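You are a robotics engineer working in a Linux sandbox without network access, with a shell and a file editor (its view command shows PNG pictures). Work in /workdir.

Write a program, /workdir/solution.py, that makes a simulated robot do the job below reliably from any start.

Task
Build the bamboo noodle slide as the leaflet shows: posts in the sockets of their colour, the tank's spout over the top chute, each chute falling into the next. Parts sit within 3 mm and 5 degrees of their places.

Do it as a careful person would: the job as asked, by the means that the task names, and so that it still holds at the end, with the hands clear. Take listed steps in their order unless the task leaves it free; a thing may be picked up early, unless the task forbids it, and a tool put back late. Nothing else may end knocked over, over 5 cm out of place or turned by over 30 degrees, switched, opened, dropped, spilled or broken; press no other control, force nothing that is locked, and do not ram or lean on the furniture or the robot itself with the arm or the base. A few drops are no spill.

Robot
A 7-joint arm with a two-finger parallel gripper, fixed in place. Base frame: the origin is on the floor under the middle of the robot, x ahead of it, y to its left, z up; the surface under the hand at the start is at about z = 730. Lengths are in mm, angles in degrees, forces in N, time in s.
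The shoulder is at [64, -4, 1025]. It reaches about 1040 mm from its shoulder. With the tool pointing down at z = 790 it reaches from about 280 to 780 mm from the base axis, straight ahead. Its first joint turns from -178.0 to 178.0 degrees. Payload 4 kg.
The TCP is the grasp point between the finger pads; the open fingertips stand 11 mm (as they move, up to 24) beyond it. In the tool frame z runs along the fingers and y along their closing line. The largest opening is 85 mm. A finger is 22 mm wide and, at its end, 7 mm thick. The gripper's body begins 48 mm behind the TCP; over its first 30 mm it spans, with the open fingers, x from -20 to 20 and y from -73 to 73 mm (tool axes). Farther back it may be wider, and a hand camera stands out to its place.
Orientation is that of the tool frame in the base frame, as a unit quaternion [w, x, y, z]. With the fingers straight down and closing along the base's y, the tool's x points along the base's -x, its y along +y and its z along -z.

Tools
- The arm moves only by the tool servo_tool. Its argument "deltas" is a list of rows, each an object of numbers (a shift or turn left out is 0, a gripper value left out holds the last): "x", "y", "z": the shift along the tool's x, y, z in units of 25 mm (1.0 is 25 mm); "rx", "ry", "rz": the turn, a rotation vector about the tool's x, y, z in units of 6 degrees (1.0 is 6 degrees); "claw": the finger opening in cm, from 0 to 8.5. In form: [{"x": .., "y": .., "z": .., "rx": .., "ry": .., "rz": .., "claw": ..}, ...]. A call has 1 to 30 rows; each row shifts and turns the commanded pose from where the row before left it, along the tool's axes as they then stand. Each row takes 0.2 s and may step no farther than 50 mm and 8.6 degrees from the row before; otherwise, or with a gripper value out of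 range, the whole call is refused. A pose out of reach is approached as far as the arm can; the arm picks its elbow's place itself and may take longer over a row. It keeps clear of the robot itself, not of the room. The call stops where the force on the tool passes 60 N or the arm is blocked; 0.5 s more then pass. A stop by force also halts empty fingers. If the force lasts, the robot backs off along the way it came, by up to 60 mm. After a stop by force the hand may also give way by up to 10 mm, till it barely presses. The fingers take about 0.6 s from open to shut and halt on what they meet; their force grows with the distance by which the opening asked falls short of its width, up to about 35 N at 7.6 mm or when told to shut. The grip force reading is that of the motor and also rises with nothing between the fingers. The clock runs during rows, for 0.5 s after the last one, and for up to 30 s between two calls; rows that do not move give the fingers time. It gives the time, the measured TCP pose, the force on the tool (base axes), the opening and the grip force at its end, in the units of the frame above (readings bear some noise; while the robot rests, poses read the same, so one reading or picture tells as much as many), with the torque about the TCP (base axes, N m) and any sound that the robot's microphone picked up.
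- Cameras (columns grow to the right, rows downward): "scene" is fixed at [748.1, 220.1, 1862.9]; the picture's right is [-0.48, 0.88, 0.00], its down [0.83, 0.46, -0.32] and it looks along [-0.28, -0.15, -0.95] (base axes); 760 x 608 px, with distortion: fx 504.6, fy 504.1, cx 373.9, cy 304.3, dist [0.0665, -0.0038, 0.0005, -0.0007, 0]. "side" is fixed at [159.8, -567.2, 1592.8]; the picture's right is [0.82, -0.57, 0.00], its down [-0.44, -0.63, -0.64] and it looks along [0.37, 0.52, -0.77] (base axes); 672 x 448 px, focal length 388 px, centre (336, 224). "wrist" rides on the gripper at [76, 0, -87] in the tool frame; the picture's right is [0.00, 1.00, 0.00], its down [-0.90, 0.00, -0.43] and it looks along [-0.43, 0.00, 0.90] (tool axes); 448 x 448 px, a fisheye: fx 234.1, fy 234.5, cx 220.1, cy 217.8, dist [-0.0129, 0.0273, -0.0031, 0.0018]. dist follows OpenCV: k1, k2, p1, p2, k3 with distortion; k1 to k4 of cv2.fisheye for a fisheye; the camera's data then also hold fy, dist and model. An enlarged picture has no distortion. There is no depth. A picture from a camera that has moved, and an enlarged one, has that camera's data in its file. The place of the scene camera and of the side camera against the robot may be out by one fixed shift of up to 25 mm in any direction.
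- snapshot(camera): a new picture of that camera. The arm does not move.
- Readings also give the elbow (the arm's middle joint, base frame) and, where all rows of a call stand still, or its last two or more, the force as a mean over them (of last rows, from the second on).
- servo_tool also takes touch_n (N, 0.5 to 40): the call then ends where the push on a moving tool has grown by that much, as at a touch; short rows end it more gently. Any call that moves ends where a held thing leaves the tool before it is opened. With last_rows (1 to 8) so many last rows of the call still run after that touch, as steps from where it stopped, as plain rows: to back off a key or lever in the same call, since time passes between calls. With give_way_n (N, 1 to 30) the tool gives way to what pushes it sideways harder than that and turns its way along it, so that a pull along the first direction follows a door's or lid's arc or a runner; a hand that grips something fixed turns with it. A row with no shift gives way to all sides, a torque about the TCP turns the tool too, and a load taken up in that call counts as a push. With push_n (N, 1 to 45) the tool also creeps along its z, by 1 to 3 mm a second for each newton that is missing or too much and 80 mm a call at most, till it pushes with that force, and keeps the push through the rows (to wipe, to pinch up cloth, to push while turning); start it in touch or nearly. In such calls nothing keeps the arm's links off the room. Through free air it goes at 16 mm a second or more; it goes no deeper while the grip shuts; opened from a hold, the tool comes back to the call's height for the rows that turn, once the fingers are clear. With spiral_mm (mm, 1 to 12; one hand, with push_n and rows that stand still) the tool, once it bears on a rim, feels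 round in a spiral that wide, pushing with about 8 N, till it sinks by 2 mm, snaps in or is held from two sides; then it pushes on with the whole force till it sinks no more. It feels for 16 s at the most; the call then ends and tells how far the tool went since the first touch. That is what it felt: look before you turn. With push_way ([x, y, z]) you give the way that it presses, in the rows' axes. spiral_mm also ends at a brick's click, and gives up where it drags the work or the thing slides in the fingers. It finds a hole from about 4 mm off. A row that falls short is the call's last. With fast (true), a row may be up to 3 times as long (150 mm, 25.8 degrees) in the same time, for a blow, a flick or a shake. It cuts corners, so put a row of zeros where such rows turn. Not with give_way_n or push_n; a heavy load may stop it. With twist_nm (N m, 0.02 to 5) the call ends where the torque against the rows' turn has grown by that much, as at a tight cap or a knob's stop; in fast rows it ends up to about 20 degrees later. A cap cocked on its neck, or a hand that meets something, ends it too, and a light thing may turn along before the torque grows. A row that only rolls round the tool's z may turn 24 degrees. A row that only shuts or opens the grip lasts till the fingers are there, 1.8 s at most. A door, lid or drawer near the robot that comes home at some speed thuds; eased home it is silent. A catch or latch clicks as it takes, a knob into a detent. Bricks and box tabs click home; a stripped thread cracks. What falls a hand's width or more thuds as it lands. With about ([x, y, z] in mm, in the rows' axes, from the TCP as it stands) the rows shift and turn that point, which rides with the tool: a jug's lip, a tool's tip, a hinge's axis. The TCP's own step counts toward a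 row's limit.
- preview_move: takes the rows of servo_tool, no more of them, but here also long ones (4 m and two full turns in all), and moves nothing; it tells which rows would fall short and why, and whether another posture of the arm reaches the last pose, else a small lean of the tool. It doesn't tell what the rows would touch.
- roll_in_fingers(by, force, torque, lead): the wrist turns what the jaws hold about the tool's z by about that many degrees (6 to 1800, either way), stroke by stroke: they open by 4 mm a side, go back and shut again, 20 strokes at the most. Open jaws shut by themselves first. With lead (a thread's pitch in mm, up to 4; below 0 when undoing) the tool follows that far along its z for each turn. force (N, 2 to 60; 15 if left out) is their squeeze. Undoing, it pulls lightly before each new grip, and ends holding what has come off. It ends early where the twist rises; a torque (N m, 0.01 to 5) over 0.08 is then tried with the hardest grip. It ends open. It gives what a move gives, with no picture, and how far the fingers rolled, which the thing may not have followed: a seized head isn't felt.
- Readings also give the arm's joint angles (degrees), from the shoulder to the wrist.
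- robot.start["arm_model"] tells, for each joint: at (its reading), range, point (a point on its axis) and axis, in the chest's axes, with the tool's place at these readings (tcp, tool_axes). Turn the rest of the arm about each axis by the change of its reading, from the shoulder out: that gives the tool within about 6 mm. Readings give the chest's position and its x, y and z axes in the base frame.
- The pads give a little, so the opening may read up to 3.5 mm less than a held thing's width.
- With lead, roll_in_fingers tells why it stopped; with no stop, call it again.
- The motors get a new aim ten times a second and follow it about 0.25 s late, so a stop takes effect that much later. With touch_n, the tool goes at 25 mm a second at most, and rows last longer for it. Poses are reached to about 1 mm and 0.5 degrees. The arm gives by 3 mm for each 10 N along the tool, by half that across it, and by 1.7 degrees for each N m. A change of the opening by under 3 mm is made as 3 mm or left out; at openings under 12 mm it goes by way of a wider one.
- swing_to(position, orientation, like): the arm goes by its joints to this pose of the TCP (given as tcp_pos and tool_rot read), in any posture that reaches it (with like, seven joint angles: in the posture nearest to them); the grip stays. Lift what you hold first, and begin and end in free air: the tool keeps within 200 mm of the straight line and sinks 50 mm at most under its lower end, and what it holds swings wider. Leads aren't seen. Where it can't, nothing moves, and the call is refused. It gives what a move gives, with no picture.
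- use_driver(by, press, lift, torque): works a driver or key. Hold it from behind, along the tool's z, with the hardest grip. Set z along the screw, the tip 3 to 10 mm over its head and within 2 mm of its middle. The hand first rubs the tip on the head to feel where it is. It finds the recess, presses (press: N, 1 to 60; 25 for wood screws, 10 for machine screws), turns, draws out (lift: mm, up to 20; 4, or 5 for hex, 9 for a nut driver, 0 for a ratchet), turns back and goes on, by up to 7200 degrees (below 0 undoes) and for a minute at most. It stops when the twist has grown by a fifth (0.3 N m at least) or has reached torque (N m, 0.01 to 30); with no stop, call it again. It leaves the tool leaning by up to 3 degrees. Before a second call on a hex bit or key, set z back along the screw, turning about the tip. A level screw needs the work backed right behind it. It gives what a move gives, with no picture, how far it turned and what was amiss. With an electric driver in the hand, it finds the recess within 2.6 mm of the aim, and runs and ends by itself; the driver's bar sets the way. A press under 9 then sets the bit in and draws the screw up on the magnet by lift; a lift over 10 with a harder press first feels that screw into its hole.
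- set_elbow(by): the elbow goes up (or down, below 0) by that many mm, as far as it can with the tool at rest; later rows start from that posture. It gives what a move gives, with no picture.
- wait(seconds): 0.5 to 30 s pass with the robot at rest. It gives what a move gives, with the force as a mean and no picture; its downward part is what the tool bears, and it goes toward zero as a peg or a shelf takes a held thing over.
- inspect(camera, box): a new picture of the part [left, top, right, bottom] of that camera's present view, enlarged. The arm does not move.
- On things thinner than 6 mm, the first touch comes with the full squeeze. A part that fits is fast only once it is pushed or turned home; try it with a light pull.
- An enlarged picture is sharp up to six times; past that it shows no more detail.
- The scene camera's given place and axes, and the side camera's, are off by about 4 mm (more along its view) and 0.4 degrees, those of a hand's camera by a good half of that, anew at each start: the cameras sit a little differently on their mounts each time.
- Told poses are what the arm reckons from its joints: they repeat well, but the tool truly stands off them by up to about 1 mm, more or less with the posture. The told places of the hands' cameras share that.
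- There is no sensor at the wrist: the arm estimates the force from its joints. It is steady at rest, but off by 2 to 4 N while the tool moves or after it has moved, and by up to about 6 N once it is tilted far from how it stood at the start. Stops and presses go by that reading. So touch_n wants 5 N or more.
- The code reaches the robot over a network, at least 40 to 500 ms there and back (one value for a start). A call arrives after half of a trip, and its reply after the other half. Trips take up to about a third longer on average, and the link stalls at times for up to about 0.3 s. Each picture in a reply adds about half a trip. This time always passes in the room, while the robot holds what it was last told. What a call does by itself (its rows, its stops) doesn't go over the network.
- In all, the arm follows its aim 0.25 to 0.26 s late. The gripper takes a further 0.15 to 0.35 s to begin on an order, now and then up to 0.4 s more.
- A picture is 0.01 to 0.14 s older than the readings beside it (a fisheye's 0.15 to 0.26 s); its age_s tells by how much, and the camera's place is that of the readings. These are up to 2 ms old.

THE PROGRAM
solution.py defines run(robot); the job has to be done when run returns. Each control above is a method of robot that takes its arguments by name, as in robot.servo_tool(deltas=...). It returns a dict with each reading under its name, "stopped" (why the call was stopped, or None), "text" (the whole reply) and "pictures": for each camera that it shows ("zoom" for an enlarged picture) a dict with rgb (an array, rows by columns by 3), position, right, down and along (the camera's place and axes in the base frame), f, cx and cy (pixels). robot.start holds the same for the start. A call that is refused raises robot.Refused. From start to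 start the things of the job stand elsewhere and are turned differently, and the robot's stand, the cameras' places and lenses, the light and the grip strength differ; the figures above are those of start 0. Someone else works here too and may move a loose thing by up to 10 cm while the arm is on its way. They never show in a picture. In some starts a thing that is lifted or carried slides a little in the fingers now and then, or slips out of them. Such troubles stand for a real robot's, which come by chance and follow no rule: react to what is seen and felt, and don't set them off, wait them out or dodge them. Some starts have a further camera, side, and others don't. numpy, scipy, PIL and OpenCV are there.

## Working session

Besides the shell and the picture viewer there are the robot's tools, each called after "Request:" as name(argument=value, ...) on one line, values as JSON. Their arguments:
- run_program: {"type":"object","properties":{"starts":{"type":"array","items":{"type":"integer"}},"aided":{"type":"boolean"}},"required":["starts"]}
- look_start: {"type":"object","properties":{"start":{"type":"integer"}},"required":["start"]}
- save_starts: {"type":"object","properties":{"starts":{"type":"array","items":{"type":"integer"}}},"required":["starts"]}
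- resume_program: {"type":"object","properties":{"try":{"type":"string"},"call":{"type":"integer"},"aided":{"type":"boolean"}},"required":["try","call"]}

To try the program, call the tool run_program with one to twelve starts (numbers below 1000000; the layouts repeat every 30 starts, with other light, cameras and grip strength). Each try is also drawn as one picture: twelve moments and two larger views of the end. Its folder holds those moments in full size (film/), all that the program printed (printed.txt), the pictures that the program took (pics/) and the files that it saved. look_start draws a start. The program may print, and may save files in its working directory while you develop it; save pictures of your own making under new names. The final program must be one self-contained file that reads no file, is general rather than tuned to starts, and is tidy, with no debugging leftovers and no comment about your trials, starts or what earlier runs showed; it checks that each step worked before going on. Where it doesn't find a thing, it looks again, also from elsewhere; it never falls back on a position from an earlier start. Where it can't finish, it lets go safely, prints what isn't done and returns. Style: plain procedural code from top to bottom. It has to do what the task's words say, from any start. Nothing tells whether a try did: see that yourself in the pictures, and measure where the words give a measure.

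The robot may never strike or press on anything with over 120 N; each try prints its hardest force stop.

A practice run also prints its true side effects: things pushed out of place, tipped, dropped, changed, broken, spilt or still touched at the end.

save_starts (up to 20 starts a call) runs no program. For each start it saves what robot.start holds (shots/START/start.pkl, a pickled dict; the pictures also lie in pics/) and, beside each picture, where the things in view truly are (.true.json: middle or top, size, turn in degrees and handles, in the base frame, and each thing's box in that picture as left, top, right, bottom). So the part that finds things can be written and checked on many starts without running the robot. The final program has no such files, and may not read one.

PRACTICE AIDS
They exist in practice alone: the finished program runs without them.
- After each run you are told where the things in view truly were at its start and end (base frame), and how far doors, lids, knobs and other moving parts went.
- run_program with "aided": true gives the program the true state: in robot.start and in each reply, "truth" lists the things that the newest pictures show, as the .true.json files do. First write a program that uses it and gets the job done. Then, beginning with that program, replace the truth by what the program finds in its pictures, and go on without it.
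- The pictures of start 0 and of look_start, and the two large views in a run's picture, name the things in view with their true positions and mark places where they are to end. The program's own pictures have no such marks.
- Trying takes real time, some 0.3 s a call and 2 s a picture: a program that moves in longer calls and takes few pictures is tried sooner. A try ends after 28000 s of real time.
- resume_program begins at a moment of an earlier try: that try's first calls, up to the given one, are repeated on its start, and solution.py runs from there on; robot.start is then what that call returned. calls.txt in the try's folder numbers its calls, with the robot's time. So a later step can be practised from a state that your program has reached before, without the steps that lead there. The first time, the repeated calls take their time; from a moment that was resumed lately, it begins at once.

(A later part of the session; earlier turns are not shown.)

```bash
cd /workdir; cat src/e_search.py src/f_plan.py
```

```text
# ---------------------------------------------------------------- finding things on the table

GRID = 3.0
FOUND = 0.4  # the least score of a thing that is there
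CORNER, FAR_CORNER = np.array([150.0, -800.0]), np.array([1050.0, 850.0])
ROUND = (*POSTS, "cup", "tub", "sieve", "lid")


def resting(kind, pose):
    """The pose, lowered or raised onto the table."""
    return shift(z=TABLE - apply(pose, model(kind).cloud)[:, 2].min()) @ pose


def rests(kind, fallen):
    """The ways in which a kind of thing may lie on the table."""
    if kind == "flag":
        return [turn("x", 90) @ turn("z", -8), turn("x", -90) @ turn("z", 8)]
    on_side = {"cup": [turn("y", 82.3)], "tank": [turn("y", 90) @ turn("z", roll) for roll in range(70, 300, 31)],
               **dict.fromkeys(POSTS, [turn("y", 90)])}
    return [np.eye(4)] + on_side.get(kind, []) * fallen


def mosaic(cell, views, height):
    """The views laid together on a level plane, on which things of that height come out sharp."""
    x, y = np.meshgrid(*[np.arange(low, high, GRID, np.float32) for low, high in zip(CORNER, FAR_CORNER)])
    points = np.dstack([x, y, np.full_like(x, TABLE + height)])
    total, weights = features(COLOURS["table"]), 1
    for view in views:
        to_eye = inv(view.told @ cell.mount).astype(np.float32)
        free = np.pad(np.ones(np.array(view.image.shape[:2]) - 2, np.uint8), 1)
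        for quad in project(view, apply(to_eye, view.fingers.quads)):
            cv2.fillConvexPoly(free, quad.astype(np.int32), 0)
        pixels = project(view, apply(to_eye, points))
        weight = sample(cv2.distanceTransform(free, cv2.DIST_L2, 3), pixels)[..., None] ** 2
        total, weights = total + weight * sample(view.image, pixels), weights + weight
    return total / weights


def top_view(kind, pose):
    """A picture of the thing from above, its outline with a rim of table, and the height that shows most."""
    shape, half = model(kind), int(model(kind).radius / GRID) + 3
    view = SimpleNamespace(f=4000 / GRID, centre=np.zeros(2))
    eye = shift(z=TABLE + 4000) @ turn("x", 180)
    u, v = np.meshgrid(*[np.arange(-half, half + 1.0)] * 2)
    depth, colour, number = cast(view, eye, [(shape, pose)], np.c_[u.ravel(), -v.ravel()])
    picture = cv2.GaussianBlur(features(colour).reshape(*u.shape, 3), (0, 0), 0.7)
    mask = cv2.dilate((number == 0).reshape(u.shape).astype(np.float32), np.ones((5, 5)))
    return picture, mask, 4000 - np.percentile(depth[number == 0], 30)


def agreement(ground, picture, mask, yaw):
    """For each place on the ground, how well the picture fits there when turned by the yaw."""
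    spin = cv2.getRotationMatrix2D((len(mask) // 2,) * 2, -float(yaw), 1)
    pattern, weight = cv2.warpAffine(picture, spin, mask.shape), cv2.warpAffine(mask, spin, mask.shape)
    weight /= weight.sum()
    pattern -= np.tensordot(weight, pattern)
    shared = sum(cv2.filter2D(ground[..., k], -1, pattern[..., k] * weight) for k in range(3))
    variety = cv2.filter2D((ground ** 2).sum(2), -1, weight) - (cv2.filter2D(ground, -1, weight) ** 2).sum(2)
    return 2 * shared / (np.tensordot(weight, pattern ** 2).sum() + variety)


def guesses(cell, kind, rest, level, views, count):
    """Things of a kind at the free places, at a level over the table, where its top view fits the views best."""
    pose = shift(z=level) @ resting(kind, shift(*-apply(rest, model(kind).middle)) @ rest)
    picture, mask, height = top_view(kind, pose)
    ground = mosaic(cell, views, 0 if kind == "leaflet" else height)
    yaws, flips = np.arange(0, 360, 15 if len(mask) < 50 else 7.5), (0, 180)
    if kind == "leaflet":
        yaws, flips = np.arange(-45, 46, 3), (0,)  # it faces the robot, and only its front edge lies on the table
        mask[:, np.argmax(mask.any(0)) + 7:] = 0
        mask = cv2.dilate(mask, np.ones((13, 7)))
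    elif kind in ROUND and abs(rest[2, 2]) > 0.99:
        yaws = flips = (0,)
    scores = [agreement(ground, picture, mask, yaw) for yaw in yaws]
    if kind in POSTS and rest[2, 2] > 0.99:  # under its top, a post is green at every height
        picture, mask, _ = top_view(kind, resting(kind, DOWN))
        scores[0] += np.mean([agreement(mosaic(cell, views, z), picture, mask, 0)
                              for z in np.linspace(5, POSTS[kind][0] - 20, 4)], 0) * height / 80
    best, which = np.max(scores, 0), np.argmax(scores, 0)
    rows, columns = np.nonzero(best == cv2.dilate(best, np.ones((11, 11))))
    options = []
    for k in np.argsort(-best[rows, columns]):
        place = shift(*CORNER + GRID * np.array([columns[k], rows[k]])) @ turn("z", yaws[which[rows[k], columns[k]]])
        if beyond_table(cell, place[None, :2, 3]) < 120 and not crowded(cell, thing(kind, place @ pose)):
            options += [thing(kind, place @ turn("z", flip) @ pose) for flip in flips]
        if len(options) >= count * len(flips):
            break
    return options


def beyond_table(cell, points):
    """How far the points lie outside the part of the table that is known."""
    return 0 if cell.table is None else (points @ cell.table[:, :2].T + cell.table[:, 2]).max()


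def crowded(cell, part):
    """Whether much of the part would lie on the surface of a thing that is known already."""
    points = apply(part.pose, model(part.kind).cloud[::5])
    points = points[points[:, 2] > points[:, 2].min() + 8]
    return any((model(other.kind).tree.query(apply(inv(other.pose), points), distance_upper_bound=6)[0] < 6).mean() > 0.15
               for other in cell.things)


def search(cell, kinds, views, spare=3, fallen=False, level=0):
    """Add the things of these kinds that the views show to the cell. Gives the kinds not found.

    With a level, they are looked for that far over the table, where they may lie askew on other things.
    """
    options = [option for kind in dict.fromkeys(kinds) for rest in rests(kind, fallen)
               for option in guesses(cell, kind, rest, level, views, kinds.count(kind) + spare)]
    missing = list(kinds)
    for least in (0.6, 0.5, FOUND):  # the plain ones first, since they may hide some of the others
        for option in options:
            fit(cell, option, views, np.full(6, 10) if level else ON_TABLE, doubt=6 + model(option.kind).radius / 12)
        options.sort(key=lambda option: -option.score * option.edges / (option.edges + model(option.kind).radius))
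        for option in options:
            if option.kind in missing and option.score > least and not crowded(cell, option):
                cell.things.append(option)
                missing.remove(option.kind)
        options = [option for option in options if option.kind in missing and option.score > 0.2 and not crowded(cell, option)]
    return missing


# ---------------------------------------------------------------- planning grasps and paths

APPROACH = 60  # the hand comes to a grasp, and leaves it, this far along its fingers
SPARE = 13  # the fingers open this much wider than the thing
LIFT = 35
EASY, HARD, DETOUR = 5, 12, 3  # costs of jobs
STEEP = (45, -45, 60, -60, 75, -75)  # pitches with which a fallen thing is stood up
# How deep each kind goes into, or over, what takes it.
DEPTH = {"cup": 5, "tub": 5, "sieve": 28, "chute": PEG, "tank": PEG, "lid": 7, "flag": 24, **dict.fromkeys(POSTS, 17.5)}


@lru_cache(None)
def grasps(kind):
    """The ways to hold a kind of thing, best first: a cost, the tool's pose on the thing and the width."""
    options = []

    def add(point, width, spins=(0,), rolls=(0,), pitches=(0, 12, -12, 24, -24, 36, -36, 48, -48), cost=0.0, on_tool=(0, 0, 0)):
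        for spin, roll, pitch in product(spins, rolls, pitches):
            pose = shift(*point) @ turn("z", spin) @ turn("x", roll) @ turn("y", pitch) @ DOWN @ inv(shift(*on_tool))
            options.append(SimpleNamespace(cost=cost + abs(pitch + 3) / 8 + abs(roll) / 3, pose=pose, width=width))

    if kind in POSTS:
        shoulder = POSTS[kind][0]
        add((0, 0, max(shoulder - 12, 44)), 30, pitches=(0, 12, -12, 24, -24, 36, -36))
        add((0, 0, min(shoulder - 12, shoulder / 2 + 25)), 30, pitches=STEEP, on_tool=(0, 0, fingertip(30) - 5.5))
    elif kind == "cup":
        add((0, 0, 36), 54)
        add((0, 0, 36), 54, pitches=STEEP, cost=1, on_tool=(0, 0, 5))
    elif kind == "tub":
        add((0, 47.5, 42), 5, (0, 180), pitches=(0, 12, -12, 24, -24))
    elif kind == "sieve":  # only by the flange: a deeper pinch tips it
        add((0, 46.3, 27.7), 11, (0, 180), pitches=(0,), on_tool=(0, 0, fingertip(11)))
    elif kind == "chute":
        for x in (0, -25, 25):
            add(apply(CHUTE_RIM, np.array([x, 0, 0])), 46, (0, 180), (0, 10, -10, 20, -20, 30, -30),
                cost=abs(x) / 12, on_tool=(0, 0, -3))
    elif kind == "tank":
        add((0, 0, 46), 54, [spin + side for spin in (0, 15, -15, 30, -30, 45, -45) for side in (0, 180)])
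        add((0, 0, 48), 54, range(0, 360, 15), pitches=STEEP, cost=2, on_tool=(0, 0, 10))
    elif kind == "lid":
        for pitch in (0, 12, -12, 24, -24, 36, -36):
            add((0, 0, 14.5 + abs(pitch) / 4), 17.5, pitches=(pitch,), on_tool=(0, 0, fingertip(17.5) - abs(pitch) / 12))
    elif kind == "flag":  # by a corner of the pads, between the socket and the cloth, square to the table when it lies
        for spin, pitch in product((82, -82), (-35, -40, -45, -50, -55, -60, -75, -90)):
            point = apply(turn("z", spin), np.array([4.5, 0, 45]))
            add(point, 12, (spin,), pitches=(pitch,), cost=pitch / 8, on_tool=(-11, 0, fingertip(12)))
    elif kind == "flag tip":
        for spin, pitch in product(range(0, 360, 15), (0, 6, -6, 12, -12)):
            over_cloth = 20 < spin % 180 < 160
            add((0, 0, 155.3 + abs(pitch) / 5 if over_cloth else 149), 12, (spin,), pitches=(pitch,), cost=2 * over_cloth,
                on_tool=(0, 0, fingertip(12)))
    return sorted(options, key=lambda option: option.cost)


def obstacles(cell, without=None):
    return np.vstack([apply(part.pose, model(part.kind).cloud) for part in cell.things if part is not without])


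def box_distance(points, pose, boxes):
    """How near the points and the table come to boxes that ride on the pose; 40 mm at the most."""
    local = apply(inv(pose), points)
    local = local[((local > boxes[:, 0].min(0) - 40) & (local < boxes[:, 1].max(0) + 40)).all(1), None]
    outside = np.maximum(boxes[:, 0] - local, local - boxes[:, 1])
    distances = norm(outside.clip(0), axis=2) + outside.max(2).clip(None, 0)
    return min(distances.min(initial=40), pose[2, 3] + (boxes * pose[2, :3]).min(1).sum(1).min() - TABLE + 4)


def clearance(points, tool, gap, sweep=0):
    """How near the points come to the hand, swept back along its fingers, and to the forearm."""
    boxes = hand_boxes(gap)
    boxes[:, 0, 2] -= sweep
    j1, j2 = joints_at(tool)[:2]
    elbow = (shift(*SHOULDER) @ turn("z", j1) @ turn("y", j2) @ shift(z=UPPER_ARM))[:3, 3]
    wrist = tool[:3, 3] - HAND * tool[:3, 2]
    high = points[points[:, 2] > min(wrist[2], elbow[2]) - 100] - wrist
    off_forearm = high - (high @ unit(elbow - wrist)).clip(0, FOREARM)[:, None] * unit(elbow - wrist)
    return min(box_distance(points, tool, boxes), norm(off_forearm, axis=1).min(initial=100) - 55)


def best_stand(points, part_pose, grasp, yaws, rise):
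    """The best tool pose for a grasp on a thing that may be taken as turned by any of the yaws, with its cost."""
    options = []
    for yaw, cost in yaws.items():
        tool = part_pose @ turn("z", yaw) @ grasp.pose
        room = min(joint_room(pose) for pose in (tool, shift(z=rise) @ tool, tool @ shift(z=-APPROACH)))
        if room > 0:
            options.append((cost + max(0, 12 - room) / 3 + abs(joints_at(tool)[5]) / 150, yaw, tool))
    best = np.inf, None
    for cost, _, tool in sorted(options, key=lambda option: option[:2]):
        if cost < best[0]:
            gap = grasp.width + SPARE
            clear = min(clearance(points, tool, gap, APPROACH), clearance(points, shift(z=rise) @ tool, grasp.width))
            if clear > 1.5 and cost + max(0, 30 / clear - 2) < best[0]:
                best = cost + max(0, 30 / clear - 2), tool
    return best


def yaws_for(kind, pose):
    """The turns about its own axis with which a part may be handled, and what each costs."""
    yaws = range(-180, 180, 15)
    if kind == "flag" and pose[2, 2] > 0.9:  # it can be turned once it stands in its socket
        return {yaw: abs(yaw) / 90 for yaw in yaws}
    return dict.fromkeys(yaws if kind in ROUND else (0,), 0)


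def covered(points, kind, pose):
    """Whether something is in the way of lifting a part from this pose."""
    return any(model(kind).tree.query(apply(inv(shift(z=DEPTH[kind] + rise) @ pose), points), distance_upper_bound=2)[0].min() < 2
               for rise in (10, 25, 40))


def plan(cell, part, goal):
    """The best grasp that serves both to take the part and to set it at the goal; its cost is endless if there is none."""
    points, rise = obstacles(cell, part), DEPTH[part.kind] + LIFT
    best = SimpleNamespace(cost=np.inf)
    if covered(points, part.kind, part.pose) or covered(points, part.kind, goal):
        return best
    for grasp in grasps(part.kind):
        if grasp.cost >= best.cost:
            break
        cost, take = best_stand(points, part.pose, grasp, yaws_for(part.kind, part.pose) if part.kind in ROUND else {0: 0}, LIFT)
        if grasp.cost + cost < best.cost:
            cost += grasp.cost + best_stand(points, goal, grasp, yaws_for(part.kind, goal), rise)[0]
            if cost < best.cost:
                best = SimpleNamespace(cost=cost, part=part, grasp=grasp, take=take, goal=goal)
    return best


def free_places(cell, part, rest):
    """Poses in which the part could lie on the table among the others, those easiest to reach first."""
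    shape, others = model(part.kind), cKDTree(obstacles(cell, part)[:, :2])
    lying = resting(part.kind, shift(*-apply(rest, shape.middle)) @ rest)
    yaws = (0,) if part.kind in ROUND and rest[2, 2] > 0.9 else range(0, 360, 30)
    places = []
    for x, y, yaw in product(range(300, 750, 60), range(-540, 650, 60), yaws):
        pose = shift(x, y) @ turn("z", yaw) @ lying
        outline_xy = apply(pose, shape.cloud[::10])[:, :2]
        room = others.query(outline_xy)[0].min()
        if room > 45 and beyond_table(cell, outline_xy) < 0:
            places.append((abs(np.hypot(x - SHOULDER[0], y) - 520) - min(room, 130), pose))
    return [pose for _, pose in sorted(places, key=lambda place: place[0])]


def plan_aside(cell, part, goal=None):
    """The best job that moves the part to a free place, from which the goal, if any, is to be had."""
    start, best = part.pose, SimpleNamespace(cost=np.inf)
    rest = max(rests(part.kind, False), key=lambda rest: rest[2, :3] @ start[2, :3])
    for count, pose in enumerate(free_places(cell, part, rest)[:150]):
        part.pose = pose
        later = 0 if goal is None else plan(cell, part, goal).cost
        part.pose = start
        if later < best.cost:
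            job = plan(cell, part, pose)
            job.cost += later
            best = min(best, job, key=lambda option: option.cost)
        if best.cost < EASY + count / 4:
            break
    return best


def plan_step(cell, kind, goal):
    """The next job toward a goal: straight there if that is easy, else by way of the table or past a neighbour."""
    loose = [part for part in cell.things if part.step is None and part.kind in DEPTH]
    parts = [part for part in loose if part.kind == kind]
    if not parts:
        raise RuntimeError(f"no {kind} is to be seen")
    best = min((plan(cell, part, goal) for part in parts), key=lambda job: job.cost)
    for part, other in product(parts, loose):
        if best.cost > HARD and other is not part and norm(middle(other) - middle(part)) < 200:
            cell.things = [each for each in cell.things if each is not other]
            later = plan(cell, part, goal).cost + DETOUR
            cell.things.append(other)
            if later < best.cost:
                job = plan_aside(cell, other)
                job.cost += later
                best = min(best, job, key=lambda option: option.cost)
    for part in parts:
        if best.cost > HARD + DETOUR:
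            job = plan_aside(cell, part, goal)
            job.cost += DETOUR
            best = min(best, job, key=lambda option: option.cost)
    if best.cost == np.inf:
        raise RuntimeError(f"the {kind} can't be brought to its place")
    return best


def plan_twist(cell, flag, degrees):
    """A grasp on the standing flag's tip with which it can be turned by as much of the angle as possible."""
    points = obstacles(cell, flag)
    for stroke in sorted({np.clip(degrees, -most, most) for most in (90, 70, 50, 30)}, key=abs, reverse=True):
        for grasp in grasps("flag tip"):
            poses = [flag.pose @ turn("z", share * stroke) @ grasp.pose for share in np.linspace(0, 1, 7)]
            if (min(map(joint_room, poses)) > 8 and abs(joints_at(poses[0])[5] - joints_at(poses[-1])[5]) < 150
                    and all(clearance(points, pose, grasp.width + SPARE, APPROACH) > 6 for pose in poses)):
                return grasp, stroke
    raise RuntimeError("the flag can't be turned")


def leg_clearance(cell, points, leg):
    """The least clearance of the hand and its load along a leg; below zero where the arm can't follow."""
    least = 40
    for tool in [leg(0)] + steps(leg, 25):
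        least = min(least, clearance(points, tool, cell.gap) if joint_room(tool) > -3 else -50)
        if cell.held:
            shape = model(cell.held.kind)
            to_box = box_distance(points, tool @ cell.grip, np.array([[shape.low, shape.high]]))
            if to_box < 15:
                to_box = max(to_box, shape.tree.query(apply(inv(tool @ cell.grip), points), distance_upper_bound=20)[0].min() - 5)
            least = min(least, to_box)
        if least < -5:
            break
    return least


def raised(tool, height):
    """The pose at another height, drawn toward the shoulder as far as reach demands."""
    inward = unit(np.r_[SHOULDER[:2] - (tool[:2, 3] - HAND * tool[:2, 2]), 0])
    poses = [shift(*inward * pull) @ shift(z=height - tool[2, 3]) @ tool for pull in range(0, 200, 10)]
    return next((pose for pose in poses if joint_room(pose) > 0), poses[0])


def way_up(cell, points, tool, height):
    """Poses from the tool's pose up to a height, with a step aside first where that is clearer, and whether they are clear."""
    wanted, best = min(12, leg_clearance(cell, points, straight(tool, tool)) - 1), (-np.inf, None)
    for x, y in [(0, 0)] + [(30 * np.cos(a), 30 * np.sin(a)) for a in np.radians(np.arange(0, 360, 45))]:
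        poses = [tool, shift(x, y) @ tool, raised(shift(x, y) @ tool, height)]
        clear = min(leg_clearance(cell, points, straight(a, b)) for a, b in zip(poses, poses[1:]))
        best = max(best, (clear, poses), key=lambda option: option[0])
        if clear >= wanted:
            break
    return best[1], best[0] >= min(wanted, 2)


def route(cell, goal):
    """The lowest clear way to a pose: the poses up, and the poses down after a swing across."""
    points, best = obstacles(cell, cell.held), (0, None, None)
    tops = [apply(part.pose, model(part.kind).cloud)[:, 2].max() for part in cell.things
            if part.step is None and part.kind != "leaflet" and part is not cell.held]
    drop = -apply(goal @ cell.grip, model(cell.held.kind).cloud)[:, 2].min() + goal[2, 3] if cell.held else 0
    for height in np.arange(max(cell.aim[2, 3], goal[2, 3], max(tops) + max(drop, 40) + 20), 1290, 35):
        across = leg_clearance(cell, points, by_joints(raised(cell.aim, height), raised(goal, height)))
        if across > best[0]:
            (up, clear_up), (down, clear_down) = (way_up(cell, points, pose, height) for pose in (cell.aim, goal))
            if clear_up and clear_down:
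                best = across, up, down[::-1]
        if best[0] >= 35:
            break
    if best[0] == 0:
        raise RuntimeError("there is no clear way for the arm")
    return best[1:]
```

```bash
cd /workdir; cat src/g_look.py
```

```text
# ---------------------------------------------------------------- going and looking

SURVEY = [(azimuth, 430) for azimuth in (-60, -32, -2, 30, 62)] + [(azimuth, 690) for azimuth in (48, 25, 3, -19, -41)]
SURVEY_HEIGHT = 520
THERE = 0.25  # the least score of a thing that hasn't moved


def check_grip(cell):
    if cell.held and cell.gap < cell.grasp.width / 2:
        part, cell.held = cell.held, None
        cell.things = [other for other in cell.things if other is not part]
        raise RuntimeError(f"the {part.kind} has slipped out")


def check_arrival(cell, arrived):
    if not arrived:
        pause(cell, 1)
        check_grip(cell)
        raise RuntimeError("the hand met something")


def go(cell, pose, step=40):
    """Move straight through free air."""
    if max(apart(cell.aim, pose)) > 0.2:
        check_arrival(cell, move(cell, pose, step))


def cross(cell, pose):
    """Go by the joints, in pieces short enough for the arm to swing."""
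    leg, pieces = by_joints(cell.aim, pose), 1 + int(abs(joints_at(pose) - joints_at(cell.aim))[:3].max() / 55)
    for share in np.arange(1, pieces + 1) / pieces:
        try:
            check_arrival(cell, swing(cell, leg(share)))
        except cell.robot.Refused:
            check_arrival(cell, follow(cell, steps(by_joints(cell.aim, leg(share)), 40)))


def look(cell, points=None):
    """A view of the hand camera, enlarged about the points or else as wide as it goes."""
    pause(cell)
    check_grip(cell)
    if cell.held:
        cell.held.pose = cell.tool @ cell.grip
    lens, centre, half = cell.robot.start["pictures"]["wrist"], np.full(2, 224), 160
    if points is not None:
        local = apply(inv(cell.tool @ CAMERA), points)
        pixels = unit(local[:, :2]) * np.arctan2(norm(local[:, :2], axis=1), local[:, 2])[:, None] * lens["f"]
        pixels = np.clip(pixels + [lens["cx"], lens["cy"]], [60, 45], [388, 330])
        half = np.clip(np.ptp(pixels, axis=0).max() / 2 + 15, 45, 140)
        centre = np.clip((pixels.min(0) + pixels.max(0)) / 2, np.array([50, 35]) + half, 398 - half)
    box = np.r_[centre - half, centre + half].round().astype(int).tolist()
    return as_view(cell.robot.inspect(camera="wrist", box=box)["pictures"]["zoom"], cell.tool, cell.gap)


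def points_of(part):
    return apply(part.pose, model(part.kind).cloud[::3])


def look_at_held(cell):
    """A view of the part in the fingers, wide enough to show it if it has slid down."""
    points = apply(cell.tool @ cell.grip, model(cell.held.kind).cloud)
    return look(cell, np.vstack([points, points - [0, 0, 15]]))


def on_table(part):
    return points_of(part)[:, 2].min() < TABLE + 3


def refit(cell, part, views, doubt=6.0):
    """Fit a thing that rests on the table or on other things."""
    spins = 1e-4 if part.kind in ROUND and part.pose[2, 2] > 0.9 else 1
    if on_table(part):
        return fit(cell, part, views, ON_TABLE * [1, 1, 1, 1, 1, spins], doubt=doubt)
    starts = [part.pose]
    if part.kind == "flag":  # its cloth may pull it over in the socket
        starts.append(part.pose @ turn("y", 3.5))
    return fit_from(cell, part, views, starts, np.array([2, 2, 1, 2, 2, 3 * spins]), part.pose)


def sight_held(cell, views):
    """Fit the part in the fingers, where it may have slid along the pads or swung round their closing line.

    Tells whether it sits about as it did before.
    """
    part, before, by_rim = cell.held, cell.grip, cell.held.kind in ("tub", "sieve")
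    slip = to_vector(cell.grip @ cell.grasp.pose) * [1, 0, 1, by_rim, 1, 0]
    grip = from_vector(slip) @ inv(cell.grasp.pose)
    starts = [shift(z=-slide) @ cell.tool @ shift(along) @ turn("y", pitch) @ grip
              for slide, along, pitch in product((0, 12, 24, 36), (0, -12, 12), (0, -15, 15, -30, 30))]
    spread = np.array([4, 1, 4, 4, 4, 0.2] if by_rim else [4, 0.15, 4, 0.1, 4, 0.2])
    fit_from(cell, part, views, starts, spread, cell.tool)
    if part.score < THERE:
        part.pose = starts[0]
    cell.grip = inv(cell.tool) @ part.pose
    return max(apart(before, cell.grip)) < 5


def unseen(part):
    return part.score < THERE and part.edges > 30


def check_around(cell, view, place):
    """Make sure that the loose things near a place are where they were."""
    for part in cell.things:
        if part.step is None and part is not cell.held and norm((points_of(part) - place)[:, :2], axis=1).min() < 180:
            before = part.pose
            refit(cell, part, [view])
            part.pose = before
            if unseen(part):
                raise RuntimeError(f"the {part.kind} isn't where it was")


def travel(cell, goal, check=True):
    """Go to a pose, up, across and down unless it is near, with a look at what stands there before going down.

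    Tells whether it got there: it stays up if its load has shifted in the fingers.
    """
    distance, degrees = apart(cell.aim, goal)
    down = [goal]
    if distance > 130 or degrees > 25 or leg_clearance(cell, obstacles(cell, cell.held), straight(cell.aim, goal)) < 5:
        up, (top, *down) = route(cell, goal)
        for pose in up:
            go(cell, pose)
        cross(cell, top)
        if check:
            view, grip = look(cell), cell.grip
            if cell.held and not sight_held(cell, [view]):
                return False
            cell.grip = grip
            check_around(cell, view, goal[:3, 3])
    for pose in down:
        go(cell, pose)
    return True


def calibrate(cell):
    """Find how the camera sits on its mount, from views of the board with the hand turned round."""
    centre, views = middle(cell.board), []
    azimuth = angle(centre[1], centre[0] - SHOULDER[0])
    for height, rolls in (280, (-120, 0, 120)), (110, (120, 0, -120)):
        for roll in rolls:
            pose = shift(*centre[:2], TABLE + BOARD_TOP + height) @ turn("z", azimuth + 180 + roll) @ DOWN
            leg = by_joints(cell.aim, pose)
            if leg_clearance(cell, obstacles(cell), leg) > 25 and apart(cell.aim, pose)[0] < 250:
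                cross(cell, pose)
            elif joint_room(pose) > 0 and clearance(obstacles(cell), pose, cell.gap) > 25:
                travel(cell, pose, False)
            else:
                continue
            views.append(look(cell, apply(cell.board.pose, model("board").cloud)))
    for doubt in 8, 3:
        fit(cell, cell.board, views, doubt=doubt, mount_spread=np.array([3, 3, 3, 0.4, 0.4, 0.4]))


def rise(cell, height):
    for pose in way_up(cell, obstacles(cell), cell.aim, height)[0] if cell.things else [raised(cell.aim, height)]:
        go(cell, pose)


def survey_views(cell, spots):
    """Views straight down on the table from high above everything."""
    poses = [looking_down(*spot, SURVEY_HEIGHT) for spot in spots]
    rise(cell, max(poses[0][2, 3], cell.aim[2, 3]))
    set_gap(cell, 85)
    views = []
    for pose in poses:
        cross(cell, pose)
        views.append(look(cell, apply(pose @ CAMERA, np.array([[-250, -250, 520], [250, 250, 520]]))))
    return views


def misfit(part, seat):
    """How far a part is from its seat, as a share of what is allowed. Heights are seen less well than places."""
    offset, centre = inv(seat) @ part.pose, model(part.kind).middle * [0, 0, 1]
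    tilt = angle(norm(offset[:2, 2]), offset[2, 2]) if part.kind in ROUND else apart(seat, part.pose)[1]
    most = 1.8 if part.kind == "tub" else 4.5  # a tub with one side on its ring leans but little
    return max(norm((apply(offset, centre) - centre) / [3, 3, 4]), tilt / most)


def check_built(cell, views):
    """Count parts that are seen to be off their seats, and all that rests on them, as loose again."""
    for number, step in enumerate(STEPS):
        part, seat = placed(cell, number), cell.board.pose @ step.pose
        if not part:
            continue
        part.pose = seat
        if part.kind in ROUND and any(number in STEPS[other.step].on for other in cell.things if other.step):
            continue  # what it carries tells more about it
        yaws = (0,) if part.kind in ROUND else (0, *range(-170, 180, 20))
        fit_from(cell, part, views, [seat @ turn("z", yaw) for yaw in yaws], np.array([3, 3, 1, 2, 2, 1e-3 if part.kind in ROUND else 10]), seat)
        if part.edges < 80 or part.score > THERE and misfit(part, seat) < 1.5:
            part.pose = seat
            if all(placed(cell, below) for below in step.on):
                continue
        elif part.score < THERE:
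            cell.things = [other for other in cell.things if other is not part]
        part.step = None


def find_board(cell, views):
    """Make sure of the board's place; what is built goes with it."""
    if cell.board and refit(cell, cell.board, views) > FOUND:
        return True
    known, cell.things = [part for part in cell.things if part is not cell.board], []
    lost, first = search(cell, ["board"], views, 1), not cell.board
    cell.board = cell.board if lost else cell.things[0]
    cell.things = known + [cell.board] * bool(cell.board)
    if first and not lost:
        calibrate(cell)
    return not lost


def survey(cell):
    """Look the whole table over: keep what is still where it was, and search for the rest."""
    views, found = [], False
    for spots in SURVEY, [(azimuth + 11, radius + 50) for azimuth, radius in SURVEY]:
        views += survey_views(cell, spots)
        found = find_board(cell, views)
        if found:
            cell.things = [part for part in cell.things if part is cell.board or part.step is not None or refit(cell, part, views) > FOUND]
            check_built(cell, views)
            missing = ["board", "leaflet"] + [step.kind for step in STEPS]
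            for part in cell.things:
                missing.remove(part.kind)
            missing = search(cell, search(cell, missing, views), views, 15, True)
            for level in 8, BOARD_TOP + 5, BOARD_TOP + 25:
                missing = search(cell, [kind for kind in missing if kind in DEPTH], views, 8, True, level)
            if not missing:
                break
    if not found:
        raise RuntimeError("the board isn't to be seen")
    if cell.table is None:  # the table reaches at least as far as the things on it
        cell.table = ConvexHull(obstacles(cell)[:, :2]).equations
```

```bash
cd /workdir; cat src/h_task.py src/dev_hooks.py; cat off.py lg.py; cat mock.py
```

```text
# ---------------------------------------------------------------- taking and placing

def close_in(cell, part, grasp):
    """Go to the part, look at it again, go down over it and shut the fingers."""
    set_gap(cell, grasp.width + SPARE)
    travel(cell, part.pose @ grasp.pose @ shift(z=-APPROACH))
    before = part.pose
    if refit(cell, part, [look(cell, points_of(part))], doubt=8) < 0.3 or apart(before, part.pose)[0] > 8:
        raise RuntimeError(f"the {part.kind} isn't where it was")
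    tool = part.pose @ grasp.pose
    go(cell, tool @ shift(z=-30), 15)
    pause(cell)
    if not move(cell, tool, 5, touch_n=8) and apart(cell.tool, tool)[0] > 2:
        go(cell, tool @ shift(z=-APPROACH), 15)
        raise RuntimeError(f"the hand met something at the {part.kind}")
    set_gap(cell, 0)
    for _ in range(2):  # the sieve's wall slopes, so the width tells how deep the pinch is
        deeper = np.clip(grasp.width - cell.gap, -2, 2)
        if part.kind == "sieve" and abs(deeper) > 1.2:
            set_gap(cell, grasp.width + SPARE)
            go(cell, cell.aim @ shift(z=deeper))
            set_gap(cell, 0)
    cell.held, cell.grasp, cell.grip = part, grasp, inv(cell.tool) @ part.pose
    if abs(cell.gap - grasp.width) > 4:
        release(cell, part.pose)
        raise RuntimeError(f"the grip on the {part.kind} is wrong")


def release(cell, pose):
    """Open the fingers and draw them back from the part, which is left at the pose."""
    cell.held.pose, cell.held = pose, None
    set_gap(cell, max(cell.gap, cell.grasp.width) + SPARE)
    go(cell, cell.aim @ shift(z=-APPROACH), 15)


def lower(cell, goal, depth):
    """Bring the held part down to the goal by touch. Gives how far above it the part stops."""
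    tool = goal @ inv(cell.grip)
    go(cell, shift(z=cell.aim[2, 3] - tool[2, 3]) @ tool, 15)
    if move(cell, shift(z=depth + 18) @ tool, 5, touch_n=12):
        pause(cell)
        move(cell, shift(z=-3.5 if depth else -12) @ tool, 3, touch_n=12)
    if depth and 2.5 < cell.tool[2, 3] - tool[2, 3] < depth + 6:  # it has met a rim, so feel round for the way in
        note(cell, cell.robot.servo_tool(deltas=[{}] * 3, push_n=14, spiral_mm=4, push_way=(-cell.tool[2, :3]).tolist()))
    pause(cell)
    check_grip(cell)
    return cell.tool[2, 3] - tool[2, 3]


def take(cell, job):
    """Lift the job's part. If it slides as it is lifted off the table, it is put back."""
    part = job.part
    part.pose = job.take @ inv(job.grasp.pose)
    close_in(cell, part, job.grasp)
    start, lying = part.pose, on_table(part)
    go(cell, shift(z=LIFT + (0 if lying else DEPTH[part.kind])) @ cell.aim, 12)
    if (not sight_held(cell, [look_at_held(cell)]) or unseen(part)) and lying:
        lower(cell, start, 0)
        release(cell, start)
        raise RuntimeError(f"the {part.kind} has slid in the fingers")


def sight_seat(cell, step, views):
    """The pose that a step's part is to have, by the board and by the parts that are to carry it."""
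    level, seat = cell.board.pose, cell.board.pose @ step.pose
    fit(cell, cell.board, views, np.array([3, 3, 0.5, 0.05, 0.05, 0.3]), shift(*seat[:3, 3]))
    board, cell.board.pose = cell.board.pose, level
    if cell.board.edges < 60:
        board = level
    elif cell.board.score < THERE:
        raise RuntimeError("the board isn't where it was")
    offsets = []
    for number in step.on:
        support, top = placed(cell, number), np.array([0, 0, model(STEPS[number].kind).high[2]])
        support.pose = board @ STEPS[number].pose
        expected = apply(support.pose, top)
        fit(cell, support, views, np.array([3, 3, 0.5, 0.3, 0.3, 0.001 if support.kind in ROUND else 2]), shift(*expected))
        if support.edges > 40:
            if support.score < THERE:
                raise RuntimeError(f"the {support.kind} isn't in its place")
            offsets.append(apply(support.pose, top) - expected)
    return shift(*np.mean(offsets or [np.zeros(3)], 0)) @ board @ step.pose


def vantage(cell, tool):
    """A clear pose beside this one, from which the camera sees past the held part."""
    points, side = obstacles(cell, cell.held), unit(tool[:3, 1] * [1, 1, 0])
    ahead = np.cross(side, [0, 0, -1])
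    poses = [shift(*side * aside + ahead * back) @ tool for back in (-45, 0) for aside in (60, -60, 35, -35, 0)]
    enough = min(15, leg_clearance(cell, points, straight(tool, tool)) - 3)
    return max(poses, key=lambda pose: min(leg_clearance(cell, points, straight(pose, tool)), enough) + min(joint_room(pose), 3))


def stand_for(cell, goal):
    """The cost and the tool's pose with which the part, as it is held now, can be set at the goal."""
    kind, grasp = cell.held.kind, SimpleNamespace(pose=inv(cell.grip), width=cell.grasp.width)
    return best_stand(obstacles(cell, cell.held), goal, grasp, yaws_for(kind, goal), DEPTH[kind] + LIFT)


def put(cell, goal, step=None):
    """Set the held part down at the goal: the seat of a step, or a place on the table. Gives where it should be then."""
    part = cell.held
    depth = DEPTH[part.kind] if step else 0
    for _ in range(4):
        tool = stand_for(cell, goal)[1]
        if tool is None:
            raise RuntimeError(f"the {part.kind} is held too awry")
        seat = tool @ cell.grip
        if not travel(cell, vantage(cell, shift(z=depth + LIFT) @ tool) if step else shift(z=APPROACH) @ tool):
            continue
        views = [look_at_held(cell)]
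        if step:
            views.append(look(cell, apply(goal, model(part.kind).cloud * [1.3, 1.3, 0])))
        if not sight_held(cell, views):
            continue
        if step and unseen(part):
            raise RuntimeError(f"the {part.kind} isn't where it was in the fingers")
        if step:
            seat = sight_seat(cell, step, views) @ inv(goal) @ seat
        if lower(cell, seat, depth) < max(4, depth / 2) or not step:
            release(cell, cell.tool @ cell.grip if step else seat)
            return seat
        go(cell, shift(z=depth + LIFT) @ seat @ inv(cell.grip), 10)
    raise RuntimeError(f"the {part.kind} doesn't go in")


def put_aside(cell):
    """Set the held part down at a free place."""
    pause(cell)
    check_grip(cell)
    part, upward = cell.held, (cell.tool @ cell.grip)[2, :3]
    for rest in sorted(rests(part.kind, True), key=lambda rest: -rest[2, :3] @ upward):
        for pose in free_places(cell, part, rest):
            if stand_for(cell, pose)[0] < HARD:
                put(cell, pose)
                return
    raise RuntimeError(f"there is no place for the {part.kind}")


def check_seen(cell, part):
    if refit(cell, part, [look(cell, points_of(part))]) < THERE:
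        raise RuntimeError(f"the {part.kind} isn't where it was put")


def trim_flag(cell, flag, goal):
    """Turn the flag in its socket by its tip, stroke by stroke, till it stands upright and points the right way.

    Its foot is pushed toward the cloth's side of the socket, where the wall keeps it from leaning over.
    """
    propped = shift(z=160) @ turn("y", -1.3) @ shift(z=-160)
    for strokes in range(8):
        offset = inv(flag.pose) @ goal
        degrees = angle(offset[1, 0], offset[0, 0])
        if abs(degrees) < 2.5 and (misfit(flag, goal) < 0.8 or strokes > 5):
            return
        grasp, stroke = plan_twist(cell, flag, degrees)
        close_in(cell, flag, grasp)
        poses = steps(lambda share: goal @ turn("z", share * stroke - degrees) @ inv(cell.grip), 10)
        poses.append(poses[-1] @ cell.grip @ propped @ inv(cell.grip))
        follow(cell, poses)
        release(cell, goal @ turn("z", stroke - degrees))
        check_seen(cell, flag)
    raise RuntimeError("the flag doesn't stay turned")


def do_step(cell, number):
    """Do the next job toward a step, and mark its part once that is seen to sit right."""
    step = STEPS[number]
    goal = cell.board.pose @ step.pose
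    near = [part for part in cell.things if part.kind == step.kind and part.step is None and apart(part.pose, goal)[0] < 5]
    if near and step.kind == "flag":
        trim_flag(cell, near[0], goal)
        near[0].step = number
    elif near and misfit(near[0], goal) < 0.8:
        near[0].step = number
    else:
        job = plan_step(cell, step.kind, goal)
        take(cell, job)
        seat = put(cell, job.goal, step if job.goal is goal else None)
        check_seen(cell, job.part)
        if job.goal is goal and step.kind != "flag":
            if misfit(job.part, seat) > 1:
                raise RuntimeError(f"the {step.kind} doesn't sit right")
            job.part.step = number


def give_up(cell):
    """Set down what is held, wherever the hand is if need be, and draw the hand clear."""
    try:
        if cell.held:
            move(cell, shift(z=TABLE - cell.aim[2, 3]) @ cell.aim, 5, touch_n=8)
            release(cell, cell.tool @ cell.grip)
        rise(cell, max(cell.aim[2, 3], TABLE + 400))
    except (RuntimeError, cell.robot.Refused) as trouble:
        print(f"The hand isn't clear: {trouble}.")
    print("Not done:", ", ".join(f"{STEPS[number].kind} (step {number + 1})" for number in open_steps(cell)) or "the last check")


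def run(robot):
    cell = SimpleNamespace(robot=robot, things=[], board=None, table=None, mount=np.eye(4), held=None, grip=None)
    note(cell, robot.start)
    cell.aim = cell.tool
    build(cell, True)


def build(cell, unsure):
    troubles = 0
    for _ in range(80):
        try:
            if cell.held:
                put_aside(cell)
            if unsure or not open_steps(cell):
                survey(cell)
            if not open_steps(cell):
                print("The noodle slide is built.")
                return
            unsure = False
            do_step(cell, open_steps(cell)[0])
        except (RuntimeError, cell.robot.Refused) as trouble:
            print(f"Looking again, since {trouble}.")
            unsure, troubles = True, troubles + 1
            if troubles == 20:
                break
    give_up(cell)


# ---- development hooks
import time, pickle, sys, traceback
np.set_printoptions(precision=2, suppress=True, linewidth=200)
DEV = SimpleNamespace(quiet=0, looks=[], truth=None, calls=0, clock=0, t0=time.time(), cell=None)
_KIND={'noodle slide board':'board','short bamboo post':'red','medium bamboo post':'yellow','long bamboo post':'blue','tank bamboo post':'white','bamboo chute':'chute','bamboo water tank':'tank','tank lid':'lid','catch tub':'tub','bamboo sieve':'sieve','dipping cup':'cup'}
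_print=print
def log(*a):
    with open('log.txt','a') as f: _print(f'[{DEV.calls} {DEV.clock:.0f}s]', *a, file=f)
def print(*a,**k): log('PRINT',*a); _print(f'[{DEV.calls}]',*a,**k)
def _state(cell):
    return dict(things=[(p.kind,p.pose,p.step) for p in cell.things], mount=cell.mount, tool=cell.tool, gap=cell.gap,
                held=next((i for i,p in enumerate(cell.things) if p is cell.held),None), grip=getattr(cell,'grip',None),
                extra={k:v for k,v in vars(cell).items() if k in ('grasp','table')}, calls=DEV.calls)
class _Robot:
    def __init__(s, r): s.r=r; s.start=r.start; s.Refused=r.Refused
    def __getattr__(s, n):
        f=getattr(s.r,n)
        def call(**k):
            DEV.calls+=1
            try: r=f(**k)
            except s.Refused as e:
                log('REFUSED',n,e); raise
            DEV.clock=r.get('clock',DEV.clock) or DEV.clock
            if r.get('truth'): DEV.truth=r['truth']
            if r.get('stopped'): log('  stop',n,r['stopped'][:48],r.get('force'),r.get('tcp_pos'))
            t=r.get('text','')
            with open('trace.txt','a') as o: _print(DEV.calls,n,r.get('tcp_pos'),r.get('force'),r.get('finger_gap'),r.get('grip_force'),r.get('joint angles'),k.get('box',''),file=o)
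            if 'spiral_mm' in k: log('  SPIRAL',' | '.join(t.splitlines()[:2])[:330],r.get('force'),r.get('tcp_pos'))
            for l in t.splitlines():
                if 'sound' in l.lower() or 'heard' in l.lower(): log('  SOUND',l)
            return r
        return call
def _wrap(name, before=None, after=None, quiet=False):
    f=globals()[name]
    def g(*a, **k):
        x=before(*a, **k) if before else None
        DEV.quiet+=quiet
        try: r=f(*a, **k)
        finally: DEV.quiet-=quiet
        if after: after(r, x, *a, **k)
        return r
    globals()[name]=g
def _after_fit(r, before, cell, part, views, *a, **k):
    if DEV.quiet: return
    c=shift(*apply(before,model(part.kind).middle))
    d=to_vector(inv(c)@part.pose@inv(before)@c)
    log(f'   fit {part.kind} {r:.2f} n{part.edges} d',d,'at',part.pose[:3,3])
def _after_look(r, x, cell, *a, **k):
    DEV.looks.append(_state(cell)); pickle.dump(DEV.looks,open('looks.pkl','wb'))
def _before_step(cell, number):
    log('==== STEP',number,STEPS[number].kind, f'real {time.time()-DEV.t0:.0f}')
    pickle.dump(_state(cell),open(f'state_{DEV.calls}.pkl','wb'))
def _after_survey(r,x,cell,*a,**k):
    log('mount',to_vector(cell.mount))
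    for p in cell.things: log('  ',p.kind,p.step,round(p.score,2),p.pose[:3,3],round(angle(p.pose[1,0],p.pose[0,0])),round(p.pose[2,2],2))
def _before_take(cell,job):
    log('take',job.part.kind,job.part.pose[:3,3],'cost',round(job.cost,1),'tilt',round(np.degrees(np.arccos(-job.take[2,2]))),'joints',joints_at(job.take).round(0),'goal',job.goal[:3,3])
_wrap('fit', lambda cell,part,*a,**k: part.pose, _after_fit)
def _after_from(r, x, cell, part, views, starts, *a):
    if DEV.quiet: return
    c=shift(*apply(starts[0],model(part.kind).middle))
    log(f'   fits {part.kind} {r:.2f} n{part.edges} d',to_vector(inv(c)@part.pose@inv(starts[0])@c),'at',part.pose[:3,3])
_wrap('fit_from', after=_after_from, quiet=True)
_wrap('sight_held', after=lambda r,x,cell,v: log('  slip',r,round(cell.held.score,2),to_vector(cell.grip@cell.grasp.pose)[[0,1,2,3,4]],cell.gap))
_wrap('search', after=lambda r,x,*a,**k: log('search missing',r), quiet=True)
_wrap('look', after=_after_look)
_wrap('do_step', _before_step)
_wrap('survey', after=_after_survey)
_wrap('take', _before_take)
_wrap('close_in', after=lambda r,x,cell,part,grasp: log('  gripped',cell.gap,'off',to_vector(inv(part.pose@grasp.pose)@cell.tool),'j3',cell.elbow_turn))
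_wrap('lower', after=lambda r,x,cell,goal,*a: log('  lowered',round(r,2),'off',to_vector(inv(goal@inv(cell.grip))@cell.tool),'force',cell.force,'j3',cell.elbow_turn))
_wrap('misfit', after=lambda r,x,part,seat: log('  misfit',round(r,2),to_vector(inv(seat)@part.pose)))
_wrap('plan_step', lambda *a: time.time(), lambda r,t,*a: log('planned in',round(time.time()-t,1)))
_wrap('plan_twist', after=lambda r,x,cell,flag,d: log('twist',round(d,1),r[1],'tilt',round(np.degrees(np.arccos(-r[0].pose[2,2])))))
_wrap('put_aside', lambda *a: log('PUT ASIDE'))
_run=run
def run(robot):
    try: _run(_Robot(robot))
    except Exception: traceback.print_exc(file=sys.stdout)
    log('END', f'real {time.time()-DEV.t0:.0f}')
import glob,json,sys,time,pickle,os
exec(''.join(open(f).read() for f in sorted(glob.glob('/workdir/src/[a-z]_*.py'))))
np.set_printoptions(precision=2,suppress=True,linewidth=200)
def loadv(f,gap=85):
    c=json.load(open(f[:-4]+'.json')); c['rgb']=cv2.imread(f)[:,:,::-1].copy()
    v=as_view(c,np.eye(4),gap); v=as_view(c,v.told@inv(CAMERA),gap); v.rgb=c['rgb']; v.file=f; return v
KIND={'noodle slide board':'board','short bamboo post':'red','medium bamboo post':'yellow','long bamboo post':'blue','tank bamboo post':'white','bamboo chute':'chute','bamboo water tank':'tank','tank lid':'lid','catch tub':'tub','bamboo sieve':'sieve','dipping cup':'cup'}
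def truth(s):
    out=[]
    for f in sorted(glob.glob(f'/workdir/shots/{s%30}/pics/*.true.json')):
        for t in json.load(open(f))['things']:
            if t['name'] not in KIND: continue
            k=KIND[t['name']]; P=shift(*t['centre'][:2],TABLE)@turn('z',t['yaw'])
            if k=='tank': P=P@shift(-17)
            if not any(o.kind==k and norm(o.pose[:3,3]-P[:3,3])<5 for o in out): out.append(thing(k,P))
    return out
def draw(cell,v,parts,s=2):
    im=cv2.resize(v.rgb[:,:,::-1],None,fx=s,fy=s,interpolation=cv2.INTER_CUBIC)
    for p in parts:
        e=outline(cell,p,v)
        if not e: continue
        o,l=match(v,e,1.5); g=l*np.exp(-0.5*(o/1.3)**2)
        for u,q in zip(e.pixels,g): cv2.circle(im,tuple(np.round((u+0.5)*s-0.5).astype(int).tolist()),1,(255,255,0) if q>0.5 else (255,0,255),-1)
    return im
def sheet(ims,cols,f='pics/m1.png'):
    ims=list(ims); ims+= [0*ims[0]]*(-len(ims)%cols)
    cv2.imwrite('/workdir/'+f,np.vstack([np.hstack(ims[i:i+cols]) for i in range(0,len(ims),cols)]))
def yaw(P): return angle(P[1,0],P[0,0])
def looks(run):
    L=pickle.load(open(f'/workdir/runs/{run}/looks.pkl','rb')); F=sorted(glob.glob(f'/workdir/runs/{run}/pics/*zoom.png'),key=lambda f:int(os.path.basename(f).split('_')[0]))
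    assert len(L)==len(F),(len(L),len(F))
    return list(zip(L,F))
def restore(st,f=None):
    cell=SimpleNamespace(mount=st['mount'],things=[],tool=st['tool'],aim=st['tool'],gap=st['gap'],grip=st['grip'],**st['extra'])
    for k,P,n in st['things']:
        cell.things.append(thing(k,P)); cell.things[-1].step=n
    cell.board=next((p for p in cell.things if p.kind=='board'),None); cell.held=None if st['held'] is None else cell.things[st['held']]
    if cell.held: cell.held.pose=cell.tool@cell.grip
    if f is None: return cell
    c=json.load(open(f[:-4]+'.json')); c['rgb']=cv2.imread(f)[:,:,::-1].copy()
    v=as_view(c,st['tool'],st['gap']); v.rgb=c['rgb']; v.file=f; v.calls=st['calls']
    return cell,v
def show(run,calls,cols=3,s=1.5,overlay=True):
    ims=[]
    for st,f in looks(run):
        if st['calls'] in calls:
            cell,v=restore(st,f); im=draw(cell,v,cell.things if overlay else [],s); cv2.putText(im,f"{run} {st['calls']}",(5,20),0,0.6,(255,255,255),2); ims.append(im)
    return ims
import sys,re
run,a,b=sys.argv[1],int(sys.argv[2]),int(sys.argv[3]); pat=sys.argv[4] if len(sys.argv)>4 else None
for l in open(f'/workdir/runs/{run}/log.txt'):
    m=re.match(r'\[(\d+) ',l)
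    if m and a<=int(m.group(1))<=b:
        l=re.sub(r'\s+',' ',l.rstrip()).replace('[ ','[').replace(' ]',']').replace('-0. ','0 ').replace(' 0. ',' 0 ')
        if pat and not re.search(pat,l): continue
        if not pat and re.match(r'\[\d+ \d+s\] \w+ (None|\d+) ',l) and 'lowered' not in l and 'twist' not in l: continue
        print(re.sub("was asked; the commanded.*got","",l)[:170])
"""Kinematic stand-in for the robot, with a flat-shaded renderer: for catching logic errors offline."""
import sys, os, re, time, glob
import off
from off import np, cv2, SimpleNamespace, Rotation, shift, turn, apply, inv, norm, from_vector, to_vector, model, truth, thing, TABLE
class Refused(Exception): pass
class Mock:
    Refused=Refused
    def __init__(s, things, events=None):
        s.things=things; s.tool=shift(380,321,1019)@off.DOWN; s.gap=85; s.held=None; s.clock=0; s.n=0; s.events=events; s.rng=np.random.default_rng(0); s.minclear=99
        s.start=s.reply(); s.start['pictures']={'wrist':dict(f=234.1,cx=220.1,cy=217.8)}
    def reply(s, stopped=None):
        s.n+=1
        if s.events: stopped=s.events(s) or stopped
        x,y,z,w=Rotation.from_matrix(s.tool[:3,:3]).as_quat()
        return dict(tcp_pos=s.tool[:3,3].round(3).tolist(),tool_rot=[w,x,y,z],finger_gap=s.gap,force=[0,0,0],stopped=stopped,text='',clock=s.clock,**{'joint angles':np.insert(off.joints_at(s.tool),2,0).round(1).tolist()})
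    def to(s,pose):
        s.tool=pose
        if s.held: s.held.pose=pose@s.grip
        pts=np.vstack([apply(p.pose,model(p.kind).cloud[::2]) for p in s.things if p is not s.held])
        c=off.clearance(pts,pose,s.gap)
        if c<0: print('MOCK: hand hits',round(c,1),pose[:3,3],s.n)
        if off.joint_room(pose)<-4: print('MOCK: out of range',pose[:3,3],off.joints_at(pose))
    def servo_tool(s,deltas,touch_n=None,**k):
        assert 1<=len(deltas)<=30
        if touch_n and s.held: pass
        for r in deltas:
            v=np.array([r.get(a,0) for a in('x','y','z','rx','ry','rz')])*[25,25,25,6,6,6]
            if norm(v[:3])>50 or (norm(v[3:])>8.6 and norm(v[3:5])>1e-6): raise Refused('row too long')
            s.clock+=0.2
            if v.any(): s.to(s.tool@from_vector(v))
            if 'claw' in r:
                want=r['claw']*10
                if want==0:
                    best=None; tip=off.fingertip(s.gap)
                    for p in s.things:
                        q=apply(inv(s.tool)@p.pose,model(p.kind).cloud); q=q[(abs(q[:,0])<13)&(abs(q[:,1])<s.gap/2+1)&(q[:,2]<tip+(4 if p.kind=="sieve" else 1.5))&(q[:,2]>tip-38)]
                        if len(q): best=p,np.ptp(q[:,1])
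                    s.held,s.gap=best if best else (None,0)
                    if s.held: s.grip=inv(s.tool)@s.held.pose; s.gap={'tub':5,'sieve':12,'flag':12}.get(s.held.kind,s.gap)
                else:
                    if s.held:
                        p=s.held; low=apply(p.pose,model(p.kind).cloud)[:,2].min()
                        p.pose=shift(z=TABLE-low if low<TABLE+8 else 3.5 if s.touch else 0)@p.pose
                    s.held,s.gap=None,want
        if deltas[0].keys()-{'claw'}: s.touch=bool(touch_n)
        s.clock+=0.5; return s.reply()
    def wait(s,seconds): s.clock+=seconds; return s.reply()
    def swing_to(s,position,orientation,like):
        w,x,y,z=orientation; P=shift(*position); P[:3,:3]=Rotation.from_quat([x,y,z,w]).as_matrix()
        leg=off.by_joints(s.tool,P)
        for a in (.25,.5,.75): s.to(leg(a))
        s.to(P); s.clock+=3; return s.reply()
    def inspect(s,camera,box):
        c=(np.array(box,float).reshape(2,2)-[220.1,217.8])/234.1; assert min(box)>=0 and max(box)<=448
        c=np.array([[c[0,0],c[0,1]],[c[1,0],c[1,1]],[c[0,0],c[1,1]],[c[1,0],c[0,1]]]); r=norm(c,axis=1)[:,None]; c=c/r*np.tan(r.clip(0,1.0))
        f=448/np.ptp(c,axis=0).max(); ctr=224-f*(c.min(0)+c.max(0))/2; eye=s.tool@off.CAMERA; S=2
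        depth=np.full((448*S,448*S),1e9,np.float32); im=np.zeros((448*S,448*S,3),np.float32)+off.COLOURS['table']
        for sh,P in [(model(p.kind),p.pose) for p in s.things]+[(off.surface(off.finger_faces(s.gap,s.tool)),np.eye(4))]:
            L=inv(eye)@P; Q=apply(L,sh.quads); N=sh.normals@L[:3,:3].T; o=(Q[:,0]*N).sum(1); U=(Q[...,:2]/Q[...,2:].clip(1)*f+ctr)*S-.5
            col=sh.colours*(0.7+0.3*sh.normals@P[2,:3])[:,None]
            for k in np.nonzero((o<0)&(Q[...,2].min(1)>5)&(U.max(1)>0).all(1)&(U.min(1)<448*S).all(1))[0]:
                x0,y0=np.floor(U[k].min(0)).clip(0,448*S-1).astype(int); x1,y1=np.ceil(U[k].max(0)).clip(0,448*S-1).astype(int)+1
                u,v=np.meshgrid(np.arange(x0,x1),np.arange(y0,y1)); m=np.ones(u.shape,bool)
                for a,b in zip(U[k],np.roll(U[k],-1,0)): m&=(a[0]-u)*(b[1]-v)-(a[1]-v)*(b[0]-u)<1e-6
                d=o[k]/(((u+.5)/S-ctr[0])/f*N[k,0]+((v+.5)/S-ctr[1])/f*N[k,1]+N[k,2]); m&=(d<depth[y0:y1,x0:x1])&(d>0)
                depth[y0:y1,x0:x1][m]=d[m]; im[y0:y1,x0:x1][m]=col[k]
        rgb=(cv2.GaussianBlur(cv2.resize(im.astype(np.float32),(448,448),interpolation=cv2.INTER_AREA),(0,0),.7)+s.rng.normal(0,2,(448,448,3))).clip(0,255).astype(np.uint8)
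        s.last=rgb; r=s.reply(); r['pictures']={'zoom':dict(rgb=rgb,position=eye[:3,3],right=eye[:3,0],down=eye[:3,1],along=eye[:3,2],f=f,cx=ctr[0],cy=ctr[1])}
        return r
def world(run):
    import pickle
    st=pickle.load(open(sorted(glob.glob(f'/workdir/runs/{run}/state_*.pkl'),key=lambda f:int(re.findall(r'\d+',f)[-1]))[0],'rb'))
    return [thing(k,P) for k,P,n in st['things']]
def go(m,name='mock'):
    os.makedirs(f'/tmp/{name}',exist_ok=True); os.chdir(f'/tmp/{name}'); os.system('rm -f *')
    G={}; exec(open('/tmp/sol_mock.py').read(),G); G['run'](m)
    B=next(p for p in m.things if p.kind=='board')
    print('end',m.n,round(m.clock),[(s.kind,round(float(min(off.misfit(p,B.pose@s.pose) for p in m.things if p.kind==s.kind)),1)) for s in off.STEPS])
if __name__=='__main__': go(Mock(world(sys.argv[1])),sys.argv[1])
```

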